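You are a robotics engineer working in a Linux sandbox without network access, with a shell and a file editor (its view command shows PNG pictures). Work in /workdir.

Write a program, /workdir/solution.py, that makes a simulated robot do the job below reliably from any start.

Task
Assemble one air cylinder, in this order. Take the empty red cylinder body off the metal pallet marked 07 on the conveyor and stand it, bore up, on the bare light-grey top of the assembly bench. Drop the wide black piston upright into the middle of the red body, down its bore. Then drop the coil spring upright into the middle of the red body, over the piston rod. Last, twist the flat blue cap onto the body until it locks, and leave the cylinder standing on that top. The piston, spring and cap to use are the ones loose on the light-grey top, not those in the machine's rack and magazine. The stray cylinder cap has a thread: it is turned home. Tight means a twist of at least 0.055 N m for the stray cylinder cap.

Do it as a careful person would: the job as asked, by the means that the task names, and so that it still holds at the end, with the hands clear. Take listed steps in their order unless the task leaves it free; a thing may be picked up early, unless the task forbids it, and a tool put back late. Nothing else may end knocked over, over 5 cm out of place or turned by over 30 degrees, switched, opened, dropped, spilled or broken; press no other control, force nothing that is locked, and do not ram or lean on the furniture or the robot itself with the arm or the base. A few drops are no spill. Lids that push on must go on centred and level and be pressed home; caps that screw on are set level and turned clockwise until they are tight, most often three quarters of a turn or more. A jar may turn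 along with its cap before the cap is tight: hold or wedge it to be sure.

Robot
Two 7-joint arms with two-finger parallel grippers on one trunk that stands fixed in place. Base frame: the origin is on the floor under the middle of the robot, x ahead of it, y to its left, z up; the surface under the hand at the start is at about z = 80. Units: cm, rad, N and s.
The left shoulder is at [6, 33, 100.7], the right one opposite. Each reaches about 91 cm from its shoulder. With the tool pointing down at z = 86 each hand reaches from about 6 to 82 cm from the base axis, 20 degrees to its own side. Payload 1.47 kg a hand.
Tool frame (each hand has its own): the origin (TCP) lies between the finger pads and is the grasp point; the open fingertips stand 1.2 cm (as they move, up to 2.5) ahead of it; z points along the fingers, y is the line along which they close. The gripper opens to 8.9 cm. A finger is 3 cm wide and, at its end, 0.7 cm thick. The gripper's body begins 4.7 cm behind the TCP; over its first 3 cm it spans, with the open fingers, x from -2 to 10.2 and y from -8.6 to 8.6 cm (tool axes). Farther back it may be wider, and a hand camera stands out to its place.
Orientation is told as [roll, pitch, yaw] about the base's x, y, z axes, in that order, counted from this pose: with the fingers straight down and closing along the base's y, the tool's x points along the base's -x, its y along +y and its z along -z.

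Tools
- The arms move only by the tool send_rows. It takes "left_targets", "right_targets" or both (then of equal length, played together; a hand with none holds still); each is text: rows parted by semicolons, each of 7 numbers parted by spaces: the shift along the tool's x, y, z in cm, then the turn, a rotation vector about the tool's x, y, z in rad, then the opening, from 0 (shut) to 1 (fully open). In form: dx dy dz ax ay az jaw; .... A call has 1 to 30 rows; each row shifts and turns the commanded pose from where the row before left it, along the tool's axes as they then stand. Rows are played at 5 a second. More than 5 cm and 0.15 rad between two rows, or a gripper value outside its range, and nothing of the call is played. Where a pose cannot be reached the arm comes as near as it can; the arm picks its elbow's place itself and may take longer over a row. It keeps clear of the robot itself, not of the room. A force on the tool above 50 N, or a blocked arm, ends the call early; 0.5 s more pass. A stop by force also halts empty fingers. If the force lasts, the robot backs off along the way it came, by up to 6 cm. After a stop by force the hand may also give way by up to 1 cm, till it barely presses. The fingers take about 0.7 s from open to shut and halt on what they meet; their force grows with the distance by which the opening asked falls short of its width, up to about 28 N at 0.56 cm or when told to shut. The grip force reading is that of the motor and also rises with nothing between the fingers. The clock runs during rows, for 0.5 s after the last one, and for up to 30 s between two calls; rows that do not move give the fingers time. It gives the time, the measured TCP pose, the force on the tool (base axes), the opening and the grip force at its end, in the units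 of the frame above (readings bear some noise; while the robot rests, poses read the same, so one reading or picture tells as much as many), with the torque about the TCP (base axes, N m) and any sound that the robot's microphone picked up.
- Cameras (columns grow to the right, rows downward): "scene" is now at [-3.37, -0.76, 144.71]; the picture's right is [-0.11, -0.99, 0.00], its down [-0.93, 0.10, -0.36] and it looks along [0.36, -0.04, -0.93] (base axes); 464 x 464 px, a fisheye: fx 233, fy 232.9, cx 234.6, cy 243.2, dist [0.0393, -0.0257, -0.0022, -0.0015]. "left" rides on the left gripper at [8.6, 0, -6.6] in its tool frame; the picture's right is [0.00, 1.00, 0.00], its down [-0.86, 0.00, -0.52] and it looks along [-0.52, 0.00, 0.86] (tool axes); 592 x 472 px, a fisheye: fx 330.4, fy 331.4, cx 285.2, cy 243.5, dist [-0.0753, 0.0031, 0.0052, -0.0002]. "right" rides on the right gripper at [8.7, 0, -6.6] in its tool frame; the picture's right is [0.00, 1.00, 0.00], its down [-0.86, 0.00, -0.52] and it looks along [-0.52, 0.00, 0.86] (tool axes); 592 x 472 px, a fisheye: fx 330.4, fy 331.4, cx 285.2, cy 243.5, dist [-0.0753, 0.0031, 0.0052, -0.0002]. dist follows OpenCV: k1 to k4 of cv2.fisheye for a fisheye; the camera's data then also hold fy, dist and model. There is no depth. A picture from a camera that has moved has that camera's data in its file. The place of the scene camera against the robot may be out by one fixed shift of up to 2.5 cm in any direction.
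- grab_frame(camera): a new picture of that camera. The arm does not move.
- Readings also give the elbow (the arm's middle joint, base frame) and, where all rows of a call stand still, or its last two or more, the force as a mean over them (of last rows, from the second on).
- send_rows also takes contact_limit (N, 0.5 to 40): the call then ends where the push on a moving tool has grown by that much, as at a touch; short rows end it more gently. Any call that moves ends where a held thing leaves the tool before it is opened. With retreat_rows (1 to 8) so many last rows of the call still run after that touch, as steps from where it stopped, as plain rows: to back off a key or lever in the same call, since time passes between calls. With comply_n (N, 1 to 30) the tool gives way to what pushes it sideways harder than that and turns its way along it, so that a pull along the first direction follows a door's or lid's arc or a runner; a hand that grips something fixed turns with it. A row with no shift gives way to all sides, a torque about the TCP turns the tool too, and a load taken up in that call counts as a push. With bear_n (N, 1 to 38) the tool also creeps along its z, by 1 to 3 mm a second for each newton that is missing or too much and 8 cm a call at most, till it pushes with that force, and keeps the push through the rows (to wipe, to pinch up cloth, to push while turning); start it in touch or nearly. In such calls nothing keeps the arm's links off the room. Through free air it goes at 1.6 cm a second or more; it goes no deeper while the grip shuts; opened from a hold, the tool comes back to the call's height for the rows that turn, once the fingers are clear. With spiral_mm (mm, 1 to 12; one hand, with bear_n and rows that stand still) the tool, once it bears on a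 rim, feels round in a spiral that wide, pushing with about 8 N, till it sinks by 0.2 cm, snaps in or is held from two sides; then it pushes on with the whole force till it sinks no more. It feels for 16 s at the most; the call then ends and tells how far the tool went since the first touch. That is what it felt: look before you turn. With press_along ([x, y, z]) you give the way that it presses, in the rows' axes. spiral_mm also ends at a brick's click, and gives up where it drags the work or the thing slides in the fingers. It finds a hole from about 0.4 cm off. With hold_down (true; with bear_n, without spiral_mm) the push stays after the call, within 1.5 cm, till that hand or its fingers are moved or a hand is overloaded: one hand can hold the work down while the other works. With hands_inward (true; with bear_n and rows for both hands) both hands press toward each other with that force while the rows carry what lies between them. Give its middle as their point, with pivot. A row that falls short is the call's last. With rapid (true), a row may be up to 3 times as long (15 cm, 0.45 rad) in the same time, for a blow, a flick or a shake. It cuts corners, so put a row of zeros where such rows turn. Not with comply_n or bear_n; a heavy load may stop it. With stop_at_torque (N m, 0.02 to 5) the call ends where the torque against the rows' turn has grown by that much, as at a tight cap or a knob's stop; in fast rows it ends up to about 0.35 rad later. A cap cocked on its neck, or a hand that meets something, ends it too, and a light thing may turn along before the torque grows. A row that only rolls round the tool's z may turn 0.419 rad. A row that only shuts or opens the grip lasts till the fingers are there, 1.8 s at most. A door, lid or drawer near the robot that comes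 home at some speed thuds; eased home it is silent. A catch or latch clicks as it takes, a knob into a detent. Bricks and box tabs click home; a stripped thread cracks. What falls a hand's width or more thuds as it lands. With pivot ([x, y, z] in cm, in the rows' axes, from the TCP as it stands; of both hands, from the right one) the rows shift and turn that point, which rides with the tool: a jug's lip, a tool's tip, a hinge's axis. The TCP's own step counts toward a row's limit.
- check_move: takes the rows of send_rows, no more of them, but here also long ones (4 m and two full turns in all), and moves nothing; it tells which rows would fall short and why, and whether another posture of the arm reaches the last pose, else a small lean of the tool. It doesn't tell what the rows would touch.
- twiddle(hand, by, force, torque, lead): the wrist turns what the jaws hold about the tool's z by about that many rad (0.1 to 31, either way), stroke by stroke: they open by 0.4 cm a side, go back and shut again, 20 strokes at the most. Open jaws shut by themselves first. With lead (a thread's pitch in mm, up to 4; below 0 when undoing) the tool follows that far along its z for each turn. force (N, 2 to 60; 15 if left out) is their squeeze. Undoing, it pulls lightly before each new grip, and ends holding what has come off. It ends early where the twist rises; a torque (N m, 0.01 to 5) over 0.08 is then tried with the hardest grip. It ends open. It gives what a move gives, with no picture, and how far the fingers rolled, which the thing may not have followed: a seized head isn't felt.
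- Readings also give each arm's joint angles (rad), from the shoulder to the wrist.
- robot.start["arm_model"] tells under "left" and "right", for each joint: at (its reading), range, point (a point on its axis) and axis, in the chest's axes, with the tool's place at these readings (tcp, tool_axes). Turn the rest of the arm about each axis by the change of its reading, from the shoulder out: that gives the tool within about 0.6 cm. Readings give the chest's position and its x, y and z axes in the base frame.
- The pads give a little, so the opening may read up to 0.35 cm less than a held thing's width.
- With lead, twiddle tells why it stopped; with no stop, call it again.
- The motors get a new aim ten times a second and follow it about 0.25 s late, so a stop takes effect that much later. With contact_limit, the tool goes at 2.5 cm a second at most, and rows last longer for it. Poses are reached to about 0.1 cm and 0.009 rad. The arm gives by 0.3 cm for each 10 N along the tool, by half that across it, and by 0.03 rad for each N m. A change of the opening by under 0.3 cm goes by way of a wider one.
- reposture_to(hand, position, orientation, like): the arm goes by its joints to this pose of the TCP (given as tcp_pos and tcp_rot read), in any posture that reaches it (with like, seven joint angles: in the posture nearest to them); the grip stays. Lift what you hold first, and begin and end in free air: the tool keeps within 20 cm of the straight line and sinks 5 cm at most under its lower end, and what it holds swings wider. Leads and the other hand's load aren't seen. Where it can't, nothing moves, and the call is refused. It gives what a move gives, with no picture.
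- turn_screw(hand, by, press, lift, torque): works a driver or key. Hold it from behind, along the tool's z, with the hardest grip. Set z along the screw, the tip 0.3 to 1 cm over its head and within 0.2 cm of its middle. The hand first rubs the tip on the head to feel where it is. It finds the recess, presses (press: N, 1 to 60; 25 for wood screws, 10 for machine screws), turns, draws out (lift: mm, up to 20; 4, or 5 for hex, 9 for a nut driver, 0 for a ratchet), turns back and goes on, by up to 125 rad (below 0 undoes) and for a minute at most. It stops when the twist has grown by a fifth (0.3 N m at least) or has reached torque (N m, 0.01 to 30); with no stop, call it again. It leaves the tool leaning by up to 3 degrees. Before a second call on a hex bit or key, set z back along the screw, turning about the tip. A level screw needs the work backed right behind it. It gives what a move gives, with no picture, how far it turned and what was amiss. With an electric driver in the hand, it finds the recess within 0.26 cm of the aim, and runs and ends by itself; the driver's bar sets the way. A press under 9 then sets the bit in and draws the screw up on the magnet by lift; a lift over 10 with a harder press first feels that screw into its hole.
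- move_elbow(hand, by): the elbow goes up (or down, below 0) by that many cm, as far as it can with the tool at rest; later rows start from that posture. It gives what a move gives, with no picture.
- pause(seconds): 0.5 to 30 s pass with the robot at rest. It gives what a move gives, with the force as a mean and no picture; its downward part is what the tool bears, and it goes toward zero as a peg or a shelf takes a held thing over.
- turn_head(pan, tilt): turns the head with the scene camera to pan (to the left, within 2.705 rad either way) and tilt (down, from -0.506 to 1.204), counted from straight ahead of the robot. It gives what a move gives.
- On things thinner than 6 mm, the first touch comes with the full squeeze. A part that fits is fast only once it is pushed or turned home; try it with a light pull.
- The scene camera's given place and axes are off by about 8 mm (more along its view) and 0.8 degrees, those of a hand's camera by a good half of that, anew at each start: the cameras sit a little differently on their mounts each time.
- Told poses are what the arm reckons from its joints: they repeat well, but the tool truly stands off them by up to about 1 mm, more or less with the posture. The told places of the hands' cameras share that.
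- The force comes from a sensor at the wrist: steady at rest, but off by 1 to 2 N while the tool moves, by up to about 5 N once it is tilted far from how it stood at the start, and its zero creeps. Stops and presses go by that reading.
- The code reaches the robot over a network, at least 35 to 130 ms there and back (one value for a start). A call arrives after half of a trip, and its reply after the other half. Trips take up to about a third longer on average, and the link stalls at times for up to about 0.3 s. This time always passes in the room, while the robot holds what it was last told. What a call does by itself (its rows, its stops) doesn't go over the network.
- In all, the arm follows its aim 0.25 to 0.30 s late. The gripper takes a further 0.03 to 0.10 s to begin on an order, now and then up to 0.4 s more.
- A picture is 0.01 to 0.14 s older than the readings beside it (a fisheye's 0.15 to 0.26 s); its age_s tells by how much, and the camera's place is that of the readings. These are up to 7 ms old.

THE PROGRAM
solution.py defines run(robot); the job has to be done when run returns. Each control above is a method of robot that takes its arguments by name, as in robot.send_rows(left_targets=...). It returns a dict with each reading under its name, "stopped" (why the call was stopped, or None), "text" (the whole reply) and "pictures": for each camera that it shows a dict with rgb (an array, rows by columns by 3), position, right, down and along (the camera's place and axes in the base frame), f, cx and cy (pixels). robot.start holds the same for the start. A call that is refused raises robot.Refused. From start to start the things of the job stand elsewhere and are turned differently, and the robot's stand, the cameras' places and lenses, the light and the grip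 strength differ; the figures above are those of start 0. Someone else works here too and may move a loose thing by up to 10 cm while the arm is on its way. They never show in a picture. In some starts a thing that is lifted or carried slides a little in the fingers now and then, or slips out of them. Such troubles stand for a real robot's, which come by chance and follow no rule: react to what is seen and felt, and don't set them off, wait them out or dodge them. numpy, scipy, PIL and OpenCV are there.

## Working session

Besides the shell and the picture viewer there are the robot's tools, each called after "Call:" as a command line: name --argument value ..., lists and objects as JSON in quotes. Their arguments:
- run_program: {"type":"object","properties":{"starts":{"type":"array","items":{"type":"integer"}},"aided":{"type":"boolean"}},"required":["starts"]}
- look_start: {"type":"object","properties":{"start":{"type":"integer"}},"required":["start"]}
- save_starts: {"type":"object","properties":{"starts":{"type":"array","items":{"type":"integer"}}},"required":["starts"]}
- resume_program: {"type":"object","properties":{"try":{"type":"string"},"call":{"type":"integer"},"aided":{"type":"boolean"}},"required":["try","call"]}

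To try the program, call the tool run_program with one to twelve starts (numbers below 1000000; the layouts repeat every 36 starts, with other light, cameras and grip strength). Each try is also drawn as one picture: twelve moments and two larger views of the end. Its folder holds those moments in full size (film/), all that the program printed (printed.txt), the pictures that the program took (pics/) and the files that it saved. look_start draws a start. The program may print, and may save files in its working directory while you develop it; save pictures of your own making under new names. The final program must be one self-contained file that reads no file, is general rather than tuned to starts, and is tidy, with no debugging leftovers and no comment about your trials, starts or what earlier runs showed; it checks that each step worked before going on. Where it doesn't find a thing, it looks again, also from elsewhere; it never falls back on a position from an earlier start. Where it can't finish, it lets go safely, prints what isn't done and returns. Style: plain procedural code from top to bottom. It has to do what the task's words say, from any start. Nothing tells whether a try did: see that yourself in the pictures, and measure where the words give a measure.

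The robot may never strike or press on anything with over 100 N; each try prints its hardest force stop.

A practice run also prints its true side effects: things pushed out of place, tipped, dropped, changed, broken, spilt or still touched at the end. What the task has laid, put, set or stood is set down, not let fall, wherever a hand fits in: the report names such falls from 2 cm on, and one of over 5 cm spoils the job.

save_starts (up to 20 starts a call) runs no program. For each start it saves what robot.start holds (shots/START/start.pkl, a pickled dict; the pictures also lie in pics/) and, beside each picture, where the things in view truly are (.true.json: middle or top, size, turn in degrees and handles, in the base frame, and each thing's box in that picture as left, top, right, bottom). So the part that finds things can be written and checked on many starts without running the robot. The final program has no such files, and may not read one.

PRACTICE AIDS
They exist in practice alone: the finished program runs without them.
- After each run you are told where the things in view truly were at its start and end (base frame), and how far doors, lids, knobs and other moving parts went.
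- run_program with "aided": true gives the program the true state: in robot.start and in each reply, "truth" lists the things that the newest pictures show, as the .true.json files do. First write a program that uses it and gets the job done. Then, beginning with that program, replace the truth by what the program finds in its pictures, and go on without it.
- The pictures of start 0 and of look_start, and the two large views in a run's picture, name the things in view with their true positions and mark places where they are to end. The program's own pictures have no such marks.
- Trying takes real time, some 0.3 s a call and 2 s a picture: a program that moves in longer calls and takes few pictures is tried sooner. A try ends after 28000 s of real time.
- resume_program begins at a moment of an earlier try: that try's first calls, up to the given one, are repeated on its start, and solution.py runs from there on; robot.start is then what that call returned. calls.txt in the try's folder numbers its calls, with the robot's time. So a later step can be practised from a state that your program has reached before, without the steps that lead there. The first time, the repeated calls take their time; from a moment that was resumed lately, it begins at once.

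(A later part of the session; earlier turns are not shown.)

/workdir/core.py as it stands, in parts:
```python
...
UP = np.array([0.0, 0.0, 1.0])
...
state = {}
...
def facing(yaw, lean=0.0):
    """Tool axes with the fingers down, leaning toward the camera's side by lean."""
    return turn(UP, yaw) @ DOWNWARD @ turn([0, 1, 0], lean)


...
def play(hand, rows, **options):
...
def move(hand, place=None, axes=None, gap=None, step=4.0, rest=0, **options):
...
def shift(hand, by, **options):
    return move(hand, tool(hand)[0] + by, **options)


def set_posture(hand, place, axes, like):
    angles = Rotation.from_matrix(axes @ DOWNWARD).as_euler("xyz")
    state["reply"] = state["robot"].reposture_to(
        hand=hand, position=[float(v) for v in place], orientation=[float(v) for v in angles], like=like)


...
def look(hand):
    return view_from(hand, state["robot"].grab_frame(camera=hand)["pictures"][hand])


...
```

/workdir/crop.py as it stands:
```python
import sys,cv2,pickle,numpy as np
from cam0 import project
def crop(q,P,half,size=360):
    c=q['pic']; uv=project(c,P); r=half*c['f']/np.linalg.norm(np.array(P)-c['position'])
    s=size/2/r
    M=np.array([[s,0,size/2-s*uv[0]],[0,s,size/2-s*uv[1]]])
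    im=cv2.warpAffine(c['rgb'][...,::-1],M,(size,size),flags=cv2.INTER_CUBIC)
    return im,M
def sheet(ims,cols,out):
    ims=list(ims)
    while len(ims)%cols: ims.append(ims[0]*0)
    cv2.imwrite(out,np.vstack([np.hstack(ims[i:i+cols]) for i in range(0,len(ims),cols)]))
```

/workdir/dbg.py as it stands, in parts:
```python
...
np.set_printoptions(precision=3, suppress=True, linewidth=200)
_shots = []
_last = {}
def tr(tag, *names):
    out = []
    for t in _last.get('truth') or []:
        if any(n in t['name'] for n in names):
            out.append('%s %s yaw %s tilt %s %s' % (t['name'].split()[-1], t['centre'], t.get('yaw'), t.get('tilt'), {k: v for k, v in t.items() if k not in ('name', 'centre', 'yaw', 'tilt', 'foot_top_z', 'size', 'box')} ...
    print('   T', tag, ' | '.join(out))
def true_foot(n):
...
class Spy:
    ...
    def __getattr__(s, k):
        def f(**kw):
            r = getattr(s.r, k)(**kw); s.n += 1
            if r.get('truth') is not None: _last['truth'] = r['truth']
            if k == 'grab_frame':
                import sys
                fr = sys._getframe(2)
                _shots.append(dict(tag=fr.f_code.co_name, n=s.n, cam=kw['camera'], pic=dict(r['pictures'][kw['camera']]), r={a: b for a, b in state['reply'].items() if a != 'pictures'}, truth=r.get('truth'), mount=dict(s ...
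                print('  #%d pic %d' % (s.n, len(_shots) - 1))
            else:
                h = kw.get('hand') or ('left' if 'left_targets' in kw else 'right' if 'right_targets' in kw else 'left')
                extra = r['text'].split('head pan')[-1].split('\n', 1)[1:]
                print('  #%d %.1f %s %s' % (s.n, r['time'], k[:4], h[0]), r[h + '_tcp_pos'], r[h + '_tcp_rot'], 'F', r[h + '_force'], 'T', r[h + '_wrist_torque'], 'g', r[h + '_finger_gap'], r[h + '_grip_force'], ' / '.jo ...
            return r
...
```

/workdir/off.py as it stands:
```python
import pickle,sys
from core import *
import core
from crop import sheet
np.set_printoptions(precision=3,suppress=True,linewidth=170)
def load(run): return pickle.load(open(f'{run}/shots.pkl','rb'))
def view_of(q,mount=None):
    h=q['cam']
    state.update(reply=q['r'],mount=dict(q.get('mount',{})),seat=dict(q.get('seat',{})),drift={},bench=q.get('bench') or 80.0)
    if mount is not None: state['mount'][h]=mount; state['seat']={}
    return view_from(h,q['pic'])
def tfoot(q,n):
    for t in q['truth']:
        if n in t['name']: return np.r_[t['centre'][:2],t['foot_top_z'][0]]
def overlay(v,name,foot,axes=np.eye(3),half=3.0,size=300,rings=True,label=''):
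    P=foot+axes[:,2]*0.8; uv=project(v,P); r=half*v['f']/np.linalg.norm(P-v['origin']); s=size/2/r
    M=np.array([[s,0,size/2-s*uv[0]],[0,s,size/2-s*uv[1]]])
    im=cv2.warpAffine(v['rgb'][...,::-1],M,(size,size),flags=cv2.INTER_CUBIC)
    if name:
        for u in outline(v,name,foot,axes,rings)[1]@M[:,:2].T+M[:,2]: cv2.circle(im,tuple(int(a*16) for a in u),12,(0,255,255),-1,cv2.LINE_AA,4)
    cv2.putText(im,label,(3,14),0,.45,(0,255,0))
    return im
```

Call:
resume_program --try "008_start9" --call 102 --aided true

```text
start 9: the program ran to its end; ended at 195 s after 63 calls; force stops 0; side effects: body red is still touched; cap is still touched; picture: runs/012_start9/film.png
truly, at the start (base frame, cm): wide-bore cylinder body middle [64.8, 36.5, 98.1], turned -78.0 degrees; bench top top [36.5, -37.3, 80.0], turned -90.0 degrees; wide piston middle [37.9, -7.9, 81.0], turned -57.0 degrees; coil spring middle [31.5, -2.5, 80.7], turned 86.0 degrees; stray cylinder cap middle [48.5, -2.3, 80.4], turned -90.0 degrees
truly, at the end (base frame, cm): wide-bore cylinder body middle [40.4, 12.3, 87.9], turned -77.0 degrees; bench top top [36.5, -37.3, 80.0], turned -90.0 degrees; coil spring middle [40.7, 12.5, 88.0], turned 80.0 degrees; stray cylinder cap middle [40.8, 12.7, 89.0], turned 81.0 degrees; left signal plug middle [65.7, 16.7, 85.1], turned -90.0 degrees; left signal cable middle [69.0, 20.1, 85.8]; right plug front thumb screw middle [63.4, -18.8, 86.0], turned to 0.0 degrees (shut 0.0, open 270.0); right signal plug middle [65.7, -18.8, 85.1], turned -90.0 degrees; right signal cable middle [69.1, -16.1, 86.2]
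truly, parts that move: right plug front thumb screw turns from 0 (shut) to 270 (open) degrees: 0 at the start, 0 to 0 on the way, 0 at the end; gauge lever turns from 0 (shut) to 55 (open) degrees: -0 at the start, -0 to -0 on the way, -0 at the end; right plug rear thumb screw turns from 0 (shut) to 270 (open) degrees: 0 at the start, 0 to 0 on the way, 0 at the end; gauge zero key slides from 0 (shut) to 3 (open) mm: -0 at the start, -0 to -0 on the way, -0 at the end
, -2.662] F [0.2, -0.3, 0.3] T [0.06, 0.05, -0.07] g 4.0 27.9 
R off rel 152.0 body -77.0 J7 0.599 TL -0.035 TR 0.073 [0.06, 0.05, -0.07] [0.2, -0.3, 0.3]  
  #53 184.6 send l [41.44, 13.51, 91.31] [0.155, -0.373, -2.653] F [0.7, -0.2, 0.0] T [0.04, 0.04, -0.07] g 4.0 27.9 
R off rel 153.0 body -77.0 J7 0.606 TL -0.042 TR 0.052 [0.04, 0.04, -0.07] [0.7, -0.2, 0.0]  
  #54 185.6 send l [41.43, 13.51, 91.31] [0.156, -0.373, -2.646] F [0.4, 0.1, 0.2] T [0.03, 0.05, -0.08] g 4.0 27.9 
R off rel 153.0 body -77.0 J7 0.613 TL -0.051 TR 0.067 [0.03, 0.05, -0.08] [0.4, 0.1, 0.2]  
  #55 186.7 send l [41.44, 13.5, 91.31] [0.147, -0.368, -2.632] F [0.3, 0.0, 0.7] T [-0.01, 0.04, -0.05] g 4.0 28.0 
R off rel 154.0 body -77.0 J7 0.63 TL -0.036 TR 0.000 [-0.01, 0.04, -0.05] [0.3, 0.0, 0.7]  
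  #56 187.7 send l [41.44, 13.5, 91.31] [0.143, -0.375, -2.621] F [0.2, 0.0, 0.5] T [0.01, -0.02, -0.03] g 4.0 28.3 
R off rel 154.0 body -77.0 J7 0.637 TL -0.031 TR 0.032 [0.01, -0.02, -0.03] [0.2, 0.0, 0.5]  
  #57 188.7 send l [41.44, 13.51, 91.31] [0.143, -0.375, -2.614] F [0.0, -0.1, 0.4] T [0.06, 0.0, -0.06] g 4.0 27.7 
R off rel 155.0 body -77.0 J7 0.642 TL -0.041 TR 0.036 [0.06, 0.0, -0.06] [0.0, -0.1, 0.4]  
  #58 189.7 send l [41.43, 13.51, 91.31] [0.141, -0.375, -2.608] F [0.1, -0.1, 0.2] T [0.07, 0.04, -0.08] g 4.0 28.0 
R off rel 155.0 body -77.0 J7 0.649 TL -0.045 TR 0.043 [0.07, 0.04, -0.08] [0.1, -0.1, 0.2]  
  #59 190.7 send l [41.44, 13.51, 91.31] [0.134, -0.382, -2.593] F [0.2, 0.2, 0.1] T [0.03, -0.02, -0.04] g 4.0 27.8 
R off rel 156.0 body -77.0 J7 0.66 TL -0.036 TR 0.068 [0.03, -0.02, -0.04] [0.2, 0.2, 0.1]  
  #60 191.7 send l [41.44, 13.5, 91.31] [0.129, -0.377, -2.583] F [0.0, -0.1, 0.2] T [-0.01, 0.01, -0.04] g 4.0 27.4 
R off rel 156.0 body -77.0 J7 0.675 TL -0.036 TR 0.039 [-0.01, 0.01, -0.04] [0.0, -0.1, 0.2]  
  #61 192.7 send l [41.43, 13.51, 91.32] [0.129, -0.378, -2.577] F [0.0, -0.2, 0.2] T [0.04, 0.02, -0.07] g 4.0 27.9 
R off rel 157.0 body -77.0 J7 0.681 TL -0.049 TR 0.046 [0.04, 0.02, -0.07] [0.0, -0.2, 0.2]  
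  #62 193.7 send l [41.44, 13.51, 91.32] [0.124, -0.384, -2.566] F [0.2, -0.3, 0.3] T [0.07, -0.03, -0.06] g 4.0 28.0 
R off rel 157.0 body -77.0 J7 0.688 TL -0.047 TR 0.033 [0.07, -0.03, -0.06] [0.2, -0.3, 0.3]  
  #63 194.8 send l [41.44, 13.51, 91.31] [0.122, -0.384, -2.559] F [-0.4, -0.3, 0.3] T [0.09, -0.06, -0.05] g 4.0 27.5 
R off rel 158.0 body -77.0 J7 0.695 TL -0.042 TR 0.060 [0.09, -0.06, -0.05] [-0.4, -0.3, 0.3]
```

```bash
cd /workdir && f=$(ls -d runs/* | tail -1); grep -v '^R' $f/printed.txt | head -12 | cut -c1-150;  grep '^R' $f/printed.txt | cut -c1-130
```

```text
  #1 pic 0
  #2 126.5 send l [40.21, 11.91, 84.99] [0.005, 0.002, -2.087] F [-0.9, 0.6, 6.2] T [0.05, 0.09, 0.0] g 4.0 28.3 
  #3 127.6 send l [40.26, 11.9, 85.01] [-0.002, 0.002, -2.206] F [-0.7, 0.2, 4.9] T [0.05, 0.06, 0.0] g 4.0 27.7 
  #4 128.4 send l [40.18, 11.94, 85.79] [-0.002, 0.002, -2.208] F [0.2, -0.2, 0.1] T [0.02, 0.03, 0.0] g 4.0 28.1 
  #5 129.6 send l [40.18, 11.94, 88.81] [0.0, 0.002, -2.208] F [0.3, 0.2, -0.3] T [-0.03, 0.05, 0.0] g 4.0 28.1 
  #6 131.0 send l [41.44, 13.51, 91.34] [-0.017, -0.396, -2.203] F [0.3, -0.3, 0.3] T [0.08, 0.04, -0.03] g 4.0 28.1 
  #7 135.1 repo r [34.66, 5.04, 92.62] [0.005, 1.171, -2.234] F [0.0, 0.2, -0.2] T [-0.01, 0.04, -0.03] g 8.87 0.1 
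  #8 137.4 send r [36.33, 7.14, 89.53] [0.007, 1.171, -2.234] F [0.3, -0.1, -0.1] T [-0.01, 0.05, 0.02] g 6.0 0.0 
  #9 140.0 send r [39.23, 10.78, 87.45] [-0.004, 1.169, -2.246] F [0.2, 0.1, -0.1] T [-0.02, 0.06, 0.0] g 6.0 0.1 
  #10 141.6 send r [39.2, 10.82, 87.43] [-0.005, 1.169, -2.249] F [-0.2, 0.1, 0.2] T [-0.03, 0.08, 0.05] g 3.96 27.9 
  #11 pic 1
  #12 142.9 send l [41.45, 13.5, 91.33] [0.0, -0.4, -2.246] F [0.8, -0.3, 0.0] T [0.04, 0.01, -0.01] g 4.0 27.5 
R  rel 182.0 body -78.0 J7 1.602 TL -0.010 TR -0.010 [0.03, 0.08, -0.01] [0.3, 0.0, 1.1] stopped in row 9 (left hand):  
R  rel 182.0 body -78.0 J7 1.604 TL -0.000 TR -0.000 [0.05, 0.09, 0.0] [-0.9, 0.6, 6.2]  
R  rel 177.0 body -79.0 J7 1.484 TL -0.000 TR -0.010 [0.05, 0.06, 0.0] [-0.7, 0.2, 4.9]  
R  rel 177.0 body -77.0 J7 1.03 TL 0.006 TR 0.063 [0.01, -0.05, 0.02] [0.4, -0.4, 0.2]  
R on rel 175.0 body -77.0 J7 0.986 TL 0.004 TR 0.031 [0.04, 0.01, -0.01] [0.8, -0.3, 0.0]  
R on rel 172.0 body -77.0 J7 0.932 TL -0.006 TR -0.003 [0.05, 0.03, -0.03] [1.1, -0.2, 0.1]  
R on rel 169.0 body -77.0 J7 0.892 TL 0.010 TR 0.001 [0.04, -0.06, 0.02] [0.7, -0.4, 0.2]  
R on rel 167.0 body -77.0 J7 0.85 TL 0.016 TR 0.006 [0.09, 0.01, -0.01] [0.4, -0.8, 0.0]  
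R on rel 164.0 body -77.0 J7 0.798 TL 0.027 TR -0.039 [0.11, 0.06, -0.02] [0.8, -0.6, 0.0]  
R on rel 161.0 body -77.0 J7 0.759 TL 0.032 TR -0.009 [0.03, 0.02, 0.02] [0.1, -0.3, -0.2]  
R on rel 159.0 body -77.0 J7 0.714 TL 0.029 TR -0.001 [0.03, 0.04, 0.01] [0.4, -0.4, 0.2]  
R on rel 156.0 body -77.0 J7 0.665 TL 0.037 TR -0.048 [0.09, 0.02, 0.01] [0.8, -0.3, -0.1]  
R on rel 155.0 body -77.0 J7 0.658 TL 0.034 TR 0.008 [0.0, -0.01, 0.04] [0.4, -0.2, -0.2]  
R on rel 155.0 body -77.0 J7 0.651 TL 0.046 TR -0.023 [-0.01, 0.1, 0.02] [0.6, 0.0, -0.2]  
R on rel 154.0 body -77.0 J7 0.637 TL 0.048 TR -0.035 [0.11, 0.07, 0.0] [0.4, -0.4, -0.1]  
R on rel 154.0 body -77.0 J7 0.632 TL 0.033 TR -0.019 [0.01, 0.04, 0.02] [0.5, -0.1, -0.2]  
R on rel 153.0 body -77.0 J7 0.625 TL 0.049 TR -0.008 [0.04, 0.07, 0.02] [0.1, -0.2, 0.3]  
R on rel 153.0 body -77.0 J7 0.611 TL 0.047 TR -0.048 [0.08, 0.03, 0.02] [0.1, -0.1, 0.3]  
R on rel 152.0 body -77.0 J7 0.606 TL 0.046 TR -0.026 [0.05, 0.02, 0.03] [-0.3, -0.1, 0.2]  
R on rel 152.0 body -77.0 J7 0.592 TL 0.034 TR -0.038 [0.09, 0.04, 0.0] [0.1, -0.1, 0.0]  
R on rel 151.0 body -77.0 J7 0.586 TL 0.053 TR -0.024 [0.04, 0.02, 0.04] [0.3, -0.1, 0.1]  
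R on rel 151.0 body -77.0 J7 0.581 TL 0.048 TR -0.032 [-0.03, 0.03, 0.05] [-0.1, 0.3, 0.2]  
R on rel 150.0 body -77.0 J7 0.567 TL 0.056 TR 0.001 [0.09, 0.02, 0.03] [0.1, 0.0, 0.3]  
R on rel 149.0 body -77.0 J7 0.562 TL 0.041 TR -0.046 [0.12, 0.07, -0.01] [0.1, -0.6, 0.0]  
R on rel 149.0 body -77.0 J7 0.555 TL 0.043 TR -0.011 [0.05, 0.01, 0.03] [0.1, -0.4, 0.2]  
R on rel 148.0 body -77.0 J7 0.541 TL 0.059 TR -0.040 [0.04, 0.01, 0.05] [0.3, -0.5, 0.3]  
R on rel 148.0 body -77.0 J7 0.534 TL 0.039 TR -0.026 [0.01, 0.03, 0.03] [0.0, -0.1, 0.3]  
R on rel 147.0 body -77.0 J7 0.52 TL 0.037 TR -0.069 [0.09, 0.05, 0.0] [0.4, -0.2, 0.0]  
R on rel 147.0 body -77.0 J7 0.517 TL 0.049 TR -0.050 [0.05, -0.03, 0.05] [0.0, -0.3, 0.0]  
R on rel 146.0 body -77.0 J7 0.51 TL 0.053 TR -0.014 [0.07, 0.09, 0.01] [0.3, -0.4, 0.4]  
R on rel 146.0 body -77.0 J7 0.497 TL 0.135 TR -0.122 [0.05, 0.07, 0.11] [0.6, -0.4, 0.3]  
R on rel 145.0 body -77.0 J7 0.487 TL 0.218 TR -0.175 [0.14, 0.09, 0.17] [0.2, -0.5, 0.2]  
R off rel 146.0 body -77.0 J7 0.49 TL 0.137 TR -0.114 [0.11, 0.09, 0.09] [0.2, -0.4, 0.3]  
R off rel 146.0 body -77.0 J7 0.499 TL -0.023 TR 0.017 [0.07, 0.02, -0.05] [-0.4, 0.1, 0.4]  
R off rel 147.0 body -77.0 J7 0.506 TL -0.042 TR 0.046 [0.08, 0.04, -0.08] [-0.2, 0.1, 0.6]  
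R off rel 147.0 body -77.0 J7 0.517 TL -0.048 TR 0.042 [0.12, -0.01, -0.08] [-0.4, -0.3, 0.6]  
R off rel 148.0 body -77.0 J7 0.524 TL -0.049 TR 0.064 [0.1, -0.03, -0.07] [0.1, -0.4, 0.3]  
R off rel 148.0 body -77.0 J7 0.531 TL -0.042 TR 0.051 [0.08, 0.01, -0.07] [0.0, -0.1, 0.3]  
R off rel 149.0 body -77.0 J7 0.55 TL -0.037 TR 0.063 [0.09, 0.05, -0.08] [0.4, -0.7, 0.5]  
R off rel 149.0 body -77.0 J7 0.557 TL -0.039 TR 0.083 [0.03, -0.03, -0.04] [0.1, -0.3, 0.3]  
R off rel 150.0 body -77.0 J7 0.562 TL -0.047 TR 0.106 [0.06, 0.01, -0.07] [0.0, -0.2, 0.3]  
R off rel 150.0 body -77.0 J7 0.567 TL -0.044 TR 0.103 [0.16, 0.03, -0.1] [0.0, -0.7, 0.4]  
R off rel 151.0 body -77.0 J7 0.579 TL -0.061 TR 0.091 [0.05, 0.03, -0.09] [0.5, -0.3, -0.1]  
R off rel 152.0 body -77.0 J7 0.593 TL -0.046 TR 0.037 [0.04, 0.03, -0.07] [0.3, -0.5, 0.3]  
R off rel 152.0 body -77.0 J7 0.599 TL -0.035 TR 0.073 [0.06, 0.05, -0.07] [0.2, -0.3, 0.3]  
R off rel 153.0 body -77.0 J7 0.606 TL -0.042 TR 0.052 [0.04, 0.04, -0.07] [0.7, -0.2, 0.0]  
R off rel 153.0 body -77.0 J7 0.613 TL -0.051 TR 0.067 [0.03, 0.05, -0.08] [0.4, 0.1, 0.2]  
R off rel 154.0 body -77.0 J7 0.63 TL -0.036 TR 0.000 [-0.01, 0.04, -0.05] [0.3, 0.0, 0.7]  
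R off rel 154.0 body -77.0 J7 0.637 TL -0.031 TR 0.032 [0.01, -0.02, -0.03] [0.2, 0.0, 0.5]  
R off rel 155.0 body -77.0 J7 0.642 TL -0.041 TR 0.036 [0.06, 0.0, -0.06] [0.0, -0.1, 0.4]  
R off rel 155.0 body -77.0 J7 0.649 TL -0.045 TR 0.043 [0.07, 0.04, -0.08] [0.1, -0.1, 0.2]  
R off rel 156.0 body -77.0 J7 0.66 TL -0.036 TR 0.068 [0.03, -0.02, -0.04] [0.2, 0.2, 0.1]  
R off rel 156.0 body -77.0 J7 0.675 TL -0.036 TR 0.039 [-0.01, 0.01, -0.04] [0.0, -0.1, 0.2]  
R off rel 157.0 body -77.0 J7 0.681 TL -0.049 TR 0.046 [0.04, 0.02, -0.07] [0.0, -0.2, 0.2]  
R off rel 157.0 body -77.0 J7 0.688 TL -0.047 TR 0.033 [0.07, -0.03, -0.06] [0.2, -0.3, 0.3]  
R off rel 158.0 body -77.0 J7 0.695 TL -0.042 TR 0.060 [0.09, -0.06, -0.05] [-0.4, -0.3, 0.3]  
```

```bash
cd /workdir && python3 - <<'EOF'
s=open('dbg.py').read()
s=s.replace("_shots = []\n","_shots = []\n_log = open('log.txt', 'w')\ndef log(*a): print(*a, file=_log, flush=True)\n")
s=s.replace("print('   T', tag","log('   T', tag").replace("print('  #%d pic","log('  #%d pic").replace("print('  #%d %.1f","log('  #%d %.1f")
open('dbg.py','w').write(s)
EOF
cat > t7.py <<'EOF'

def rel(tag=''):
    T = {t['name'].split()[-1]: t for t in _last['truth']}
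    r = state['reply']
    print(tag, 'rel', (T['cap']['yaw'] - T['body']['yaw']) % 360, 'body', T['body']['yaw'], T['body']['centre'], T['cap']['centre'], 'z', r['left_tcp_pos'][2], 'yaw', r['left_tcp_rot'][2], 'T', r['left_wrist_torque'][2], 'F', r['left_force'][2], r['stopped'] and r['stopped'][:17] or '', [k for k in r if 'sound' in k or 'hear' in k] or '')
def run(robot):
    state.update(robot=robot, reply=robot.start, jaw={'left': 0.0, 'right': 1.0}, mount={}, seat={}, drift={})
    h = 'left'
    state['reply'] = robot.pause(seconds=0.5)
    look(h); rel()
    play(h, [[0, 0, 0, 0, 0, ANGLE / 3, 0]] * 3); rel('turned')
    shift(h, -UP * 1.2, step=0.1, contact_limit=3); rel('touch')
    play(h, [[0] * 7] * 4, bear_n=8); rel('bear')
    for i in range(3):
        play(h, [[0, 0, 0, 0, 0, 0.1, 0]] * 3, bear_n=8); rel('twist')
    move(h, gap=5); shift(h, UP * 1.0); move(h, gap=1.4); rel('up')
    shift(h, -UP * 1.5, step=0.1, contact_limit=3); rel('top')
    jaw = state['jaw'][h]
    play(h, [[0] * 6 + [jaw]] * 8, bear_n=25); rel('bear')
    for i in range(4):
        play(h, [[0, 0, 0, 0, 0, 0.02, jaw]] * 4, bear_n=25); rel('twist')
    play(h, [[0] * 6 + [jaw]] * 2 + [[0, 0, 0, 0, 0, -0.02, jaw]] * 1, bear_n=25); rel('back')
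    play(h, [[0] * 6 + [jaw]] * 8 + [[0, 0, 0, 0, 0, 0.03, jaw]] * 12, bear_n=25, stop_at_torque=0.1); rel('stop')
    shift(h, UP * 3); rel('end')
EOF
(cat core.py; echo 'ANGLE = 0.7'; cat t7.py dbg.py) > solution.py
```

```text
(no output)
```

Call:
resume_program --try "008_start9" --call 100 --aided true

```text
start 9: the program ran to its end; ended at 150 s after 20 calls; force stops 0; side effects: none; picture: runs/013_start9/film.png
truly, at the start (base frame, cm): wide-bore cylinder body middle [64.8, 36.5, 98.1], turned -78.0 degrees; bench top top [36.5, -37.3, 80.0], turned -90.0 degrees; wide piston middle [37.9, -7.9, 81.0], turned -57.0 degrees; coil spring middle [31.5, -2.5, 80.7], turned 86.0 degrees; stray cylinder cap middle [48.5, -2.3, 80.4], turned -90.0 degrees
truly, at the end (base frame, cm): wide-bore cylinder body middle [40.6, 11.4, 81.2], turned -113.0 degrees; bench top top [36.5, -37.3, 80.0], turned -90.0 degrees; stray cylinder cap middle [40.6, 11.4, 82.5], turned -6.0 degrees; right plug front thumb screw middle [63.4, -18.8, 86.0], turned to 0.0 degrees (shut 0.0, open 270.0); gauge lever middle [60.6, -47.3, 94.0], turned to -0.0 degrees (shut 0.0, open 55.0); right signal plug middle [65.7, -18.8, 85.1], turned -90.0 degrees; right signal cable middle [69.1, -16.1, 86.2]; right plug rear thumb screw middle [68.0, -18.8, 86.0], turned to 0.0 degrees (shut 0.0, open 270.0); workpiece pallet middle [70.5, 39.8, 95.4], turned -90.0 degrees; gauge zero key middle [66.0, -51.7, 96.1], slid to -0.0 (shut 0.0, open 0.3)
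truly, parts that move: gauge lever turns from 0 (shut) to 55 (open) degrees: -0 at the start, -0 to -0 on the way, -0 at the end; spring shuttle slides from 0 (shut) to 76 (open) mm: 0 at the start, 0 to 0 on the way, 0 at the end; left clamp knob turns from 0 (shut) to 90 (open) degrees: 0 at the start, 0 to 0 on the way, 0 at the end; coupler strap slides from 0 (shut) to 8 (open) mm: 0 at the start, 0 to 0 on the way, 0 at the end; right clamp knob turns from 0 (shut) to 90 (open) degrees: 0 at the start, 0 to 0 on the way, 0 at the end; right plug front thumb screw turns from 0 (shut) to 270 (open) degrees: 0 at the start, 0 to 0 on the way, 0 at the end; right plug rear thumb screw turns from 0 (shut) to 270 (open) degrees: 0 at the start, 0 to 0 on the way, 0 at the end; gauge zero key slides from 0 (shut) to 3 (open) mm: -0 at the start, -0 to -0 on the way, -0 at the end
 rel 182.0 body -78.0 [40.0, 12.0, 81.2] [40.1, 11.9, 83.4] z 85.81 yaw -2.087 T 0.0 F 0.2  
turned rel 143.0 body -78.0 [40.0, 12.0, 81.2] [40.1, 11.9, 83.4] z 85.81 yaw -2.782 T 0.01 F 0.1  
touch rel 142.0 body -78.0 [40.0, 12.0, 81.2] [40.1, 11.9, 82.8] z 85.31 yaw -2.787 T 0.0 F 0.8 stopped in row 9  
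bear rel 143.0 body -79.0 [40.1, 11.9, 81.2] [40.1, 11.9, 82.5] z 84.99 yaw -2.789 T 0.0 F 7.0  
twist rel 126.0 body -79.0 [40.2, 11.9, 81.2] [40.2, 11.9, 82.5] z 84.97 yaw -3.081 T 0.0 F 6.7  
twist rel 116.0 body -86.0 [40.3, 11.8, 81.2] [40.3, 11.8, 82.5] z 84.95 yaw 2.902 T 0.01 F 7.1  
twist rel 107.0 body -94.0 [40.3, 11.8, 81.2] [40.3, 11.8, 82.5] z 84.94 yaw 2.599 T 0.01 F 8.2  
up rel 107.0 body -94.0 [40.2, 11.8, 81.2] [40.2, 11.8, 82.5] z 85.54 yaw 2.599 T -0.01 F 0.4  
top rel 107.0 body -94.0 [40.2, 11.8, 81.2] [40.2, 11.8, 82.5] z 85.52 yaw 2.599 T -0.01 F 0.8 stopped in row 2  
bear rel 107.0 body -94.0 [40.6, 11.6, 81.2] [40.6, 11.6, 82.5] z 85.47 yaw 2.599 T 0.0 F 23.8  
twist rel 107.0 body -99.0 [40.7, 11.5, 81.2] [40.7, 11.5, 82.5] z 85.47 yaw 2.52 T 0.02 F 24.7  
twist rel 107.0 body -103.0 [40.7, 11.4, 81.2] [40.7, 11.5, 82.5] z 85.47 yaw 2.442 T 0.04 F 23.8  
twist rel 107.0 body -108.0 [40.8, 11.4, 81.2] [40.8, 11.4, 82.5] z 85.47 yaw 2.36 T 0.02 F 23.4  
twist rel 106.0 body -112.0 [40.7, 11.4, 81.2] [40.7, 11.4, 82.5] z 85.47 yaw 2.28 T 0.02 F 24.9  
back rel 107.0 body -112.0 [40.8, 11.4, 81.2] [40.7, 11.4, 82.5] z 85.47 yaw 2.292 T -0.01 F 24.6  
stop rel 107.0 body -113.0 [40.7, 11.4, 81.2] [40.7, 11.4, 82.5] z 85.53 yaw 2.273 T 0.0 F 2.4 stopped in row 11 
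end rel 107.0 body -113.0 [40.6, 11.4, 81.2] [40.6, 11.4, 82.5] z 88.43 yaw 2.273 T 0.0 F 0.0
```

```bash
cd /workdir && cat tab.py | head -20; python3 tab.py | head -40; python3 -c "
from off import *
S=load('runs/008_start9')
import numpy as np
ims=[S[i]['pic']['rgb'][...,::-1] for i in (0,6,7,9)]
cv2.imwrite('v/a.png',np.vstack([np.hstack(ims[:2]),np.hstack(ims[2:])]))"
```

```text
import json,pickle,glob
for s in range(36):
    d=pickle.load(open(f'shots/{s}/start.pkl','rb'))
    T={}
    for c in ['scene','right','left']:
        for t in json.load(open(f'shots/{s}/pics/000_{c}.true.json'))['things']:
            T[t['name']]=t
    print(s,'L',d['left_tcp_pos'],'R',d['right_tcp_pos'],d['head pan, tilt'])
    o=''
    for n,t in T.items():
        if 'size' not in t:
            if s<3: print('   ',t)
            continue
        o+=f" | {n.split()[-1]} {t.get('centre',t.get('top'))} {t['yaw']:.0f}" + (f" tilt {t['tilt']}" if t.get('tilt') else '')
    print('   ',o)
0 L [34.95, 30.31, 113.89] R [31.25, -7.3, 124.22] [-0.112, 1.201]
     | body [64.7, 36.5, 98.1] -78 | top [36.5, -37.3, 80.0] -90 | piston [49.5, 2.5, 81.0] -52 | spring [45.6, -6.7, 80.7] 93 | pallet [70.5, 39.8, 95.4] -90 | plug [65.7, 16.7, 85.1] -90
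1 L [35.93, 29.19, 113.84] R [38.43, -7.61, 118.0] [-0.223, 1.051]
    {'name': 'right plug front thumb screw', 'centre': [63.4, -18.8, 86.0], 'handles': [[63.4, -18.8, 86.6]], 'moves': 'turns', 'axis': [0.0, 0.0, 1.0], 'pivot': [63.4, -18.8, 86.6], 'now': 0.0, 'shut_open': [0.0, 270.0], 'box': [38, 301, 46, 312]}
    {'name': 'left signal cable', 'centre': [69.0, 20.1, 85.8], 'corners': [[71.2, 21.5, 79.4], [70.8, 21.9, 82.8], [65.7, 16.7, 87.5], [65.7, 16.7, 87.5]], 'top_z': 89.6, 'box': [200, 329, 248, 366]}
    {'name': 'right signal cable', 'centre': [69.1, -16.1, 86.2], 'corners': [[72.2, -15.1, 79.4], [71.8, -15.0, 80.4], [65.7, -18.8, 87.5], [65.7, -18.8, 87.5]], 'top_z': 90.5, 'box': [38, 312, 88, 350]}
     | body [64.8, 36.5, 98.1] -78 | top [36.5, -37.3, 80.0] -90 | piston [43.9, 11.2, 81.0] 154 | spring [39.8, -14.1, 80.7] 161 | cap [48.5, -2.3, 80.4] -90 | pallet [70.5, 39.8, 95.4] -90 | plug [65.7, 16.7, 85.1] -90 | plug [65.7, -18.8, 85.1] -90
2 L [27.6, 66.72, 117.08] R [31.57, -5.64, 123.48] [0.319, 0.941]
     | body [64.7, 36.5, 98.1] -78 | top [36.5, -37.3, 80.0] -90 | piston [34.4, 11.8, 81.0] -77 | spring [40.9, -10.4, 80.7] 163
3 L [47.23, 43.75, 116.11] R [38.79, -5.24, 113.45] [-0.356, 0.848]
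     | body [64.8, 36.5, 98.1] -78 | top [36.5, -37.3, 80.0] -90 | piston [47.0, 22.6, 81.0] 34 | spring [30.1, 15.1, 80.7] -122 | pallet [70.5, 39.8, 95.4] -90 | cap [48.5, -2.3, 80.4] -90 | plug [65.7, -18.8, 85.1] -90
4 L [34.04, 31.28, 115.16] R [39.09, -2.78, 118.05] [-0.019, 1.019]
     | body [64.7, 36.5, 98.1] -78 | top [36.5, -37.3, 80.0] -90 | piston [54.1, 9.7, 81.0] 109 | spring [27.0, 16.3, 80.7] -171 | cap [48.5, -2.3, 80.4] -90 | pallet [70.5, 39.8, 95.4] -90
5 L [26.32, 67.5, 120.26] R [32.03, -2.09, 122.74] [-0.003, 1.194]
     | body [74.8, 36.5, 98.1] -78 | top [46.5, -37.3, 80.0] -90 | piston [42.0, 22.7, 81.0] -13 | spring [50.1, 18.1, 80.7] 37
6 L [26.21, 67.58, 118.54] R [32.06, -0.3, 122.53] [-0.141, 1.201]
     | body [69.8, 36.5, 98.1] -78 | top [41.5, -37.3, 80.0] -90 | piston [51.5, 17.3, 81.0] -173 | spring [48.1, 19.0, 80.7] 134
7 L [27.23, 66.97, 123.29] R [39.14, -1.99, 118.2] [0.344, 0.616]
     | body [64.8, 36.5, 98.1] -78 | top [36.5, -37.3, 80.0] -90 | piston [47.2, 9.3, 81.0] -89 | spring [52.2, 3.5, 80.7] -81 | cap [48.5, -2.3, 80.4] -90
8 L [26.79, 67.2, 116.3] R [45.87, -6.33, 118.26] [0.215, 1.112]
     | body [64.7, 36.5, 98.1] -78 | top [36.5, -37.3, 80.0] -90 | piston [42.4, 20.2, 81.0] 3 | spring [39.0, -6.8, 80.7] -7 | cap [48.5, -2.3, 80.4] -90 | plug [65.7, -18.8, 85.1] -90
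9 L [30.56, 24.63, 117.67] R [31.82, -3.9, 116.0] [-0.038, 1.157]
     | body [64.8, 36.5, 98.1] -78 | top [36.5, -37.3, 80.0] -90 | piston [37.9, -7.9, 81.0] -57 | spring [31.5, -2.5, 80.7] 86 | cap [48.5, -2.3, 80.4] -90
10 L [38.17, 36.65, 114.88] R [31.92, -2.6, 117.59] [-0.237, 0.946]
     | body [69.8, 41.5, 98.1] -78 | top [41.5, -32.3, 80.0] -90 | piston [35.2, 27.0, 81.0] 62 | spring [31.3, 14.8, 80.7] 98 | pallet [75.5, 44.8, 95.4] -90 | cap [53.5, 2.7, 80.4] -90
11 L [30.48, 24.68, 116.19] R [38.61, -6.32, 120.48] [0.124, 1.094]
     | body [69.8, 36.5, 98.1] -78 | top [41.5, -37.3, 80.0] -90 | piston [37.6, 17.7, 81.0] 170 | spring [44.5, -9.6, 80.7] -6 | cap [53.5, -2.3, 80.4] -90
12 L [39.08, 34.58, 118.88] R [31.8, -3.8, 115.78] [0.093, 0.637]
     | body [64.8, 36.5, 98.1] -78 | top [36.5, -37.3, 80.0] -90 | piston [27.1, 19.8, 81.0] 72 | spring [37.1, -10.9, 80.7] 53 | cap [48.5, -2.3, 80.4] -90 | pallet [70.5, 39.8, 95.4] -90
13 L [31.6, 23.27, 115.36] R [45.85, -6.39, 119.37] [-0.145, 0.951]
     | body [69.8, 36.5, 98.1] -78 | top [41.5, -37.3, 80.0] -90 | piston [49.4, 8.5, 81.0] 55 | spring [37.0, 10.9, 80.7] 21 | cap [53.5, -2.3, 80.4] -90 | plug [70.7, -18.8, 85.1] -90
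14 L [27.82, 66.59, 118.73] R [38.26, -8.31, 120.69] [-0.26, 1.168]
     | body [64.8, 36.5, 98.1] -78 | top [36.5, -37.3, 80.0] -90 | piston [53.3, 3.5, 81.0] -115 | spring [40.1, -0.5, 80.7] 110 | cap [48.5, -2.3, 80.4] -90
15 L [28.93, 26.4, 121.54] R [38.73, -5.68, 121.86] [-0.096, 0.744]
     | body [64.8, 36.5, 98.1] -78 | top [36.5, -37.3, 80.0] -90 | piston [52.9, -7.2, 81.0] -65 | spring [30.0, 23.0, 80.7] -173 | cap [48.5, -2.3, 80.4] -90
16 L [28.69, 66.03, 117.84] R [31.8, -4.09, 117.7] [0.0, 0.777]
     | body [64.8, 36.5, 98.1] -78 | top [36.5, -37.3, 80.0] -90 | piston [36.7, 1.5, 81.0] 123 | spring [51.0, -12.0, 80.7] -40 | cap [48.5, -2.3, 80.4] -90
17 L [28.15, 27.23, 119.06] R [32.0, -0.87, 121.04] [-0.133, 1.201]
     | body [64.7, 36.5, 98.1] -78 | top [36.5, -37.3, 80.0] -90 | piston [45.4, 15.3, 81.0] 140 | spring [35.8, 17.7, 80.7] 87 | cap [48.5, -2.3, 80.4] -90
18 L [26.27, 67.49, 117.41] R [31.94, -2.27, 120.31] [-0.298, 1.201]Exception ignored on flushing sys.stdout:
BrokenPipeError: [Errno 32] Broken pipe
```

View /workdir/v/a.png

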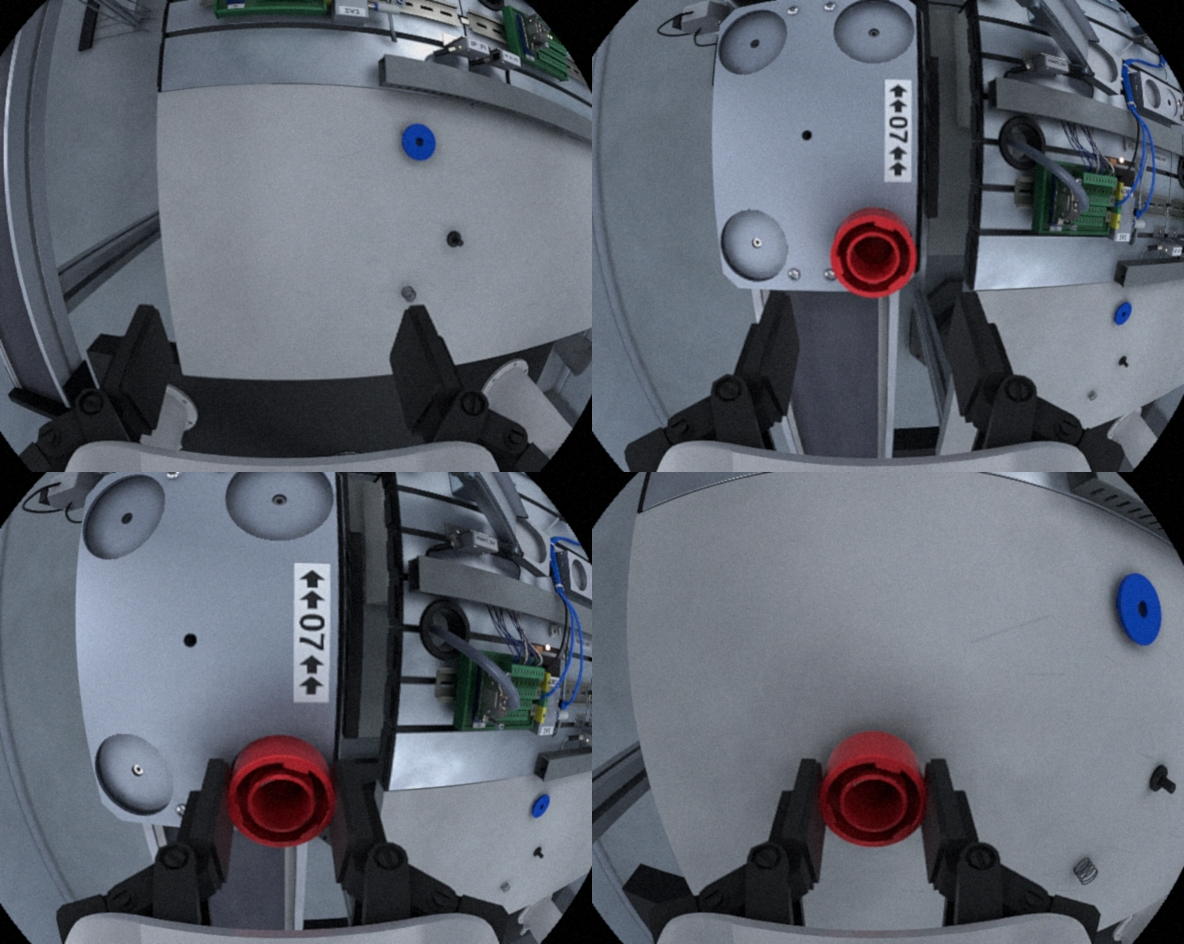

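```bash
cd /workdir && python3 -c "
import pickle,cv2,numpy as np
ims=[]
for s in (2,5):
    d=pickle.load(open(f'shots/{s}/start.pkl','rb'))
    ims.append(cv2.resize(d['pictures']['scene']['rgb'][:300,40:400,::-1],None,fx=2,fy=2,interpolation=cv2.INTER_CUBIC))
cv2.imwrite('v/b.png',np.hstack(ims))"
```

```text
(no output)
```

View /workdir/v/b.png

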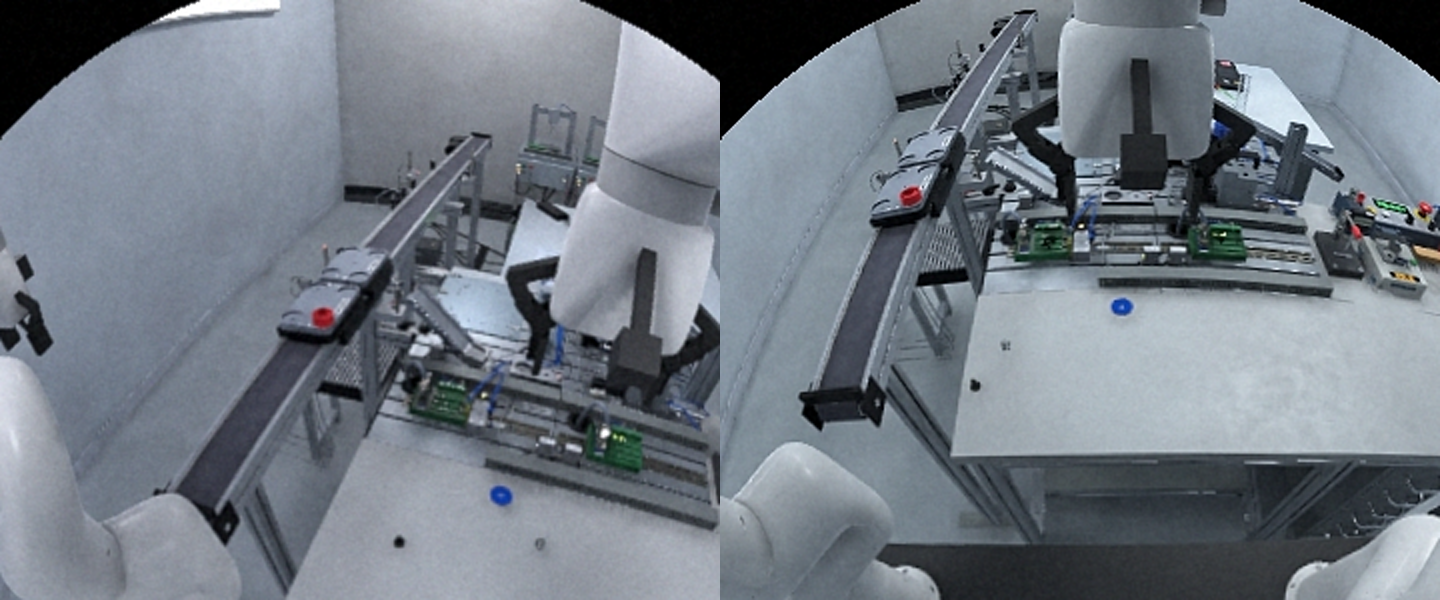

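```bash
cd /workdir && cat > t8.py <<'EOF'

def run(robot):
    state.update(robot=robot, reply=robot.start, jaw={'left': 1.0, 'right': 1.0}, mount={}, seat={}, drift={})
    h = 'left'
    R = facing(np.pi, 0.4)
    set_posture('right', [30, -38, 115], facing(-1.57), [0, -.3, 0, 1.4, 0, 1.6, -1.5])
    set_posture(h, [54, 30, 114], R, [0, .2, 0, 1.2, 0, 1.3, 0])
    move(h, rest=1); look(h)
    for p in ([42, 12, 106], [50, -2, 104], [36, -14, 104]):
        move(h, np.array(p, float), R, rest=1); look(h)
EOF
cat core.py t8.py dbg.py > solution.py
```

```text
(no output)
```

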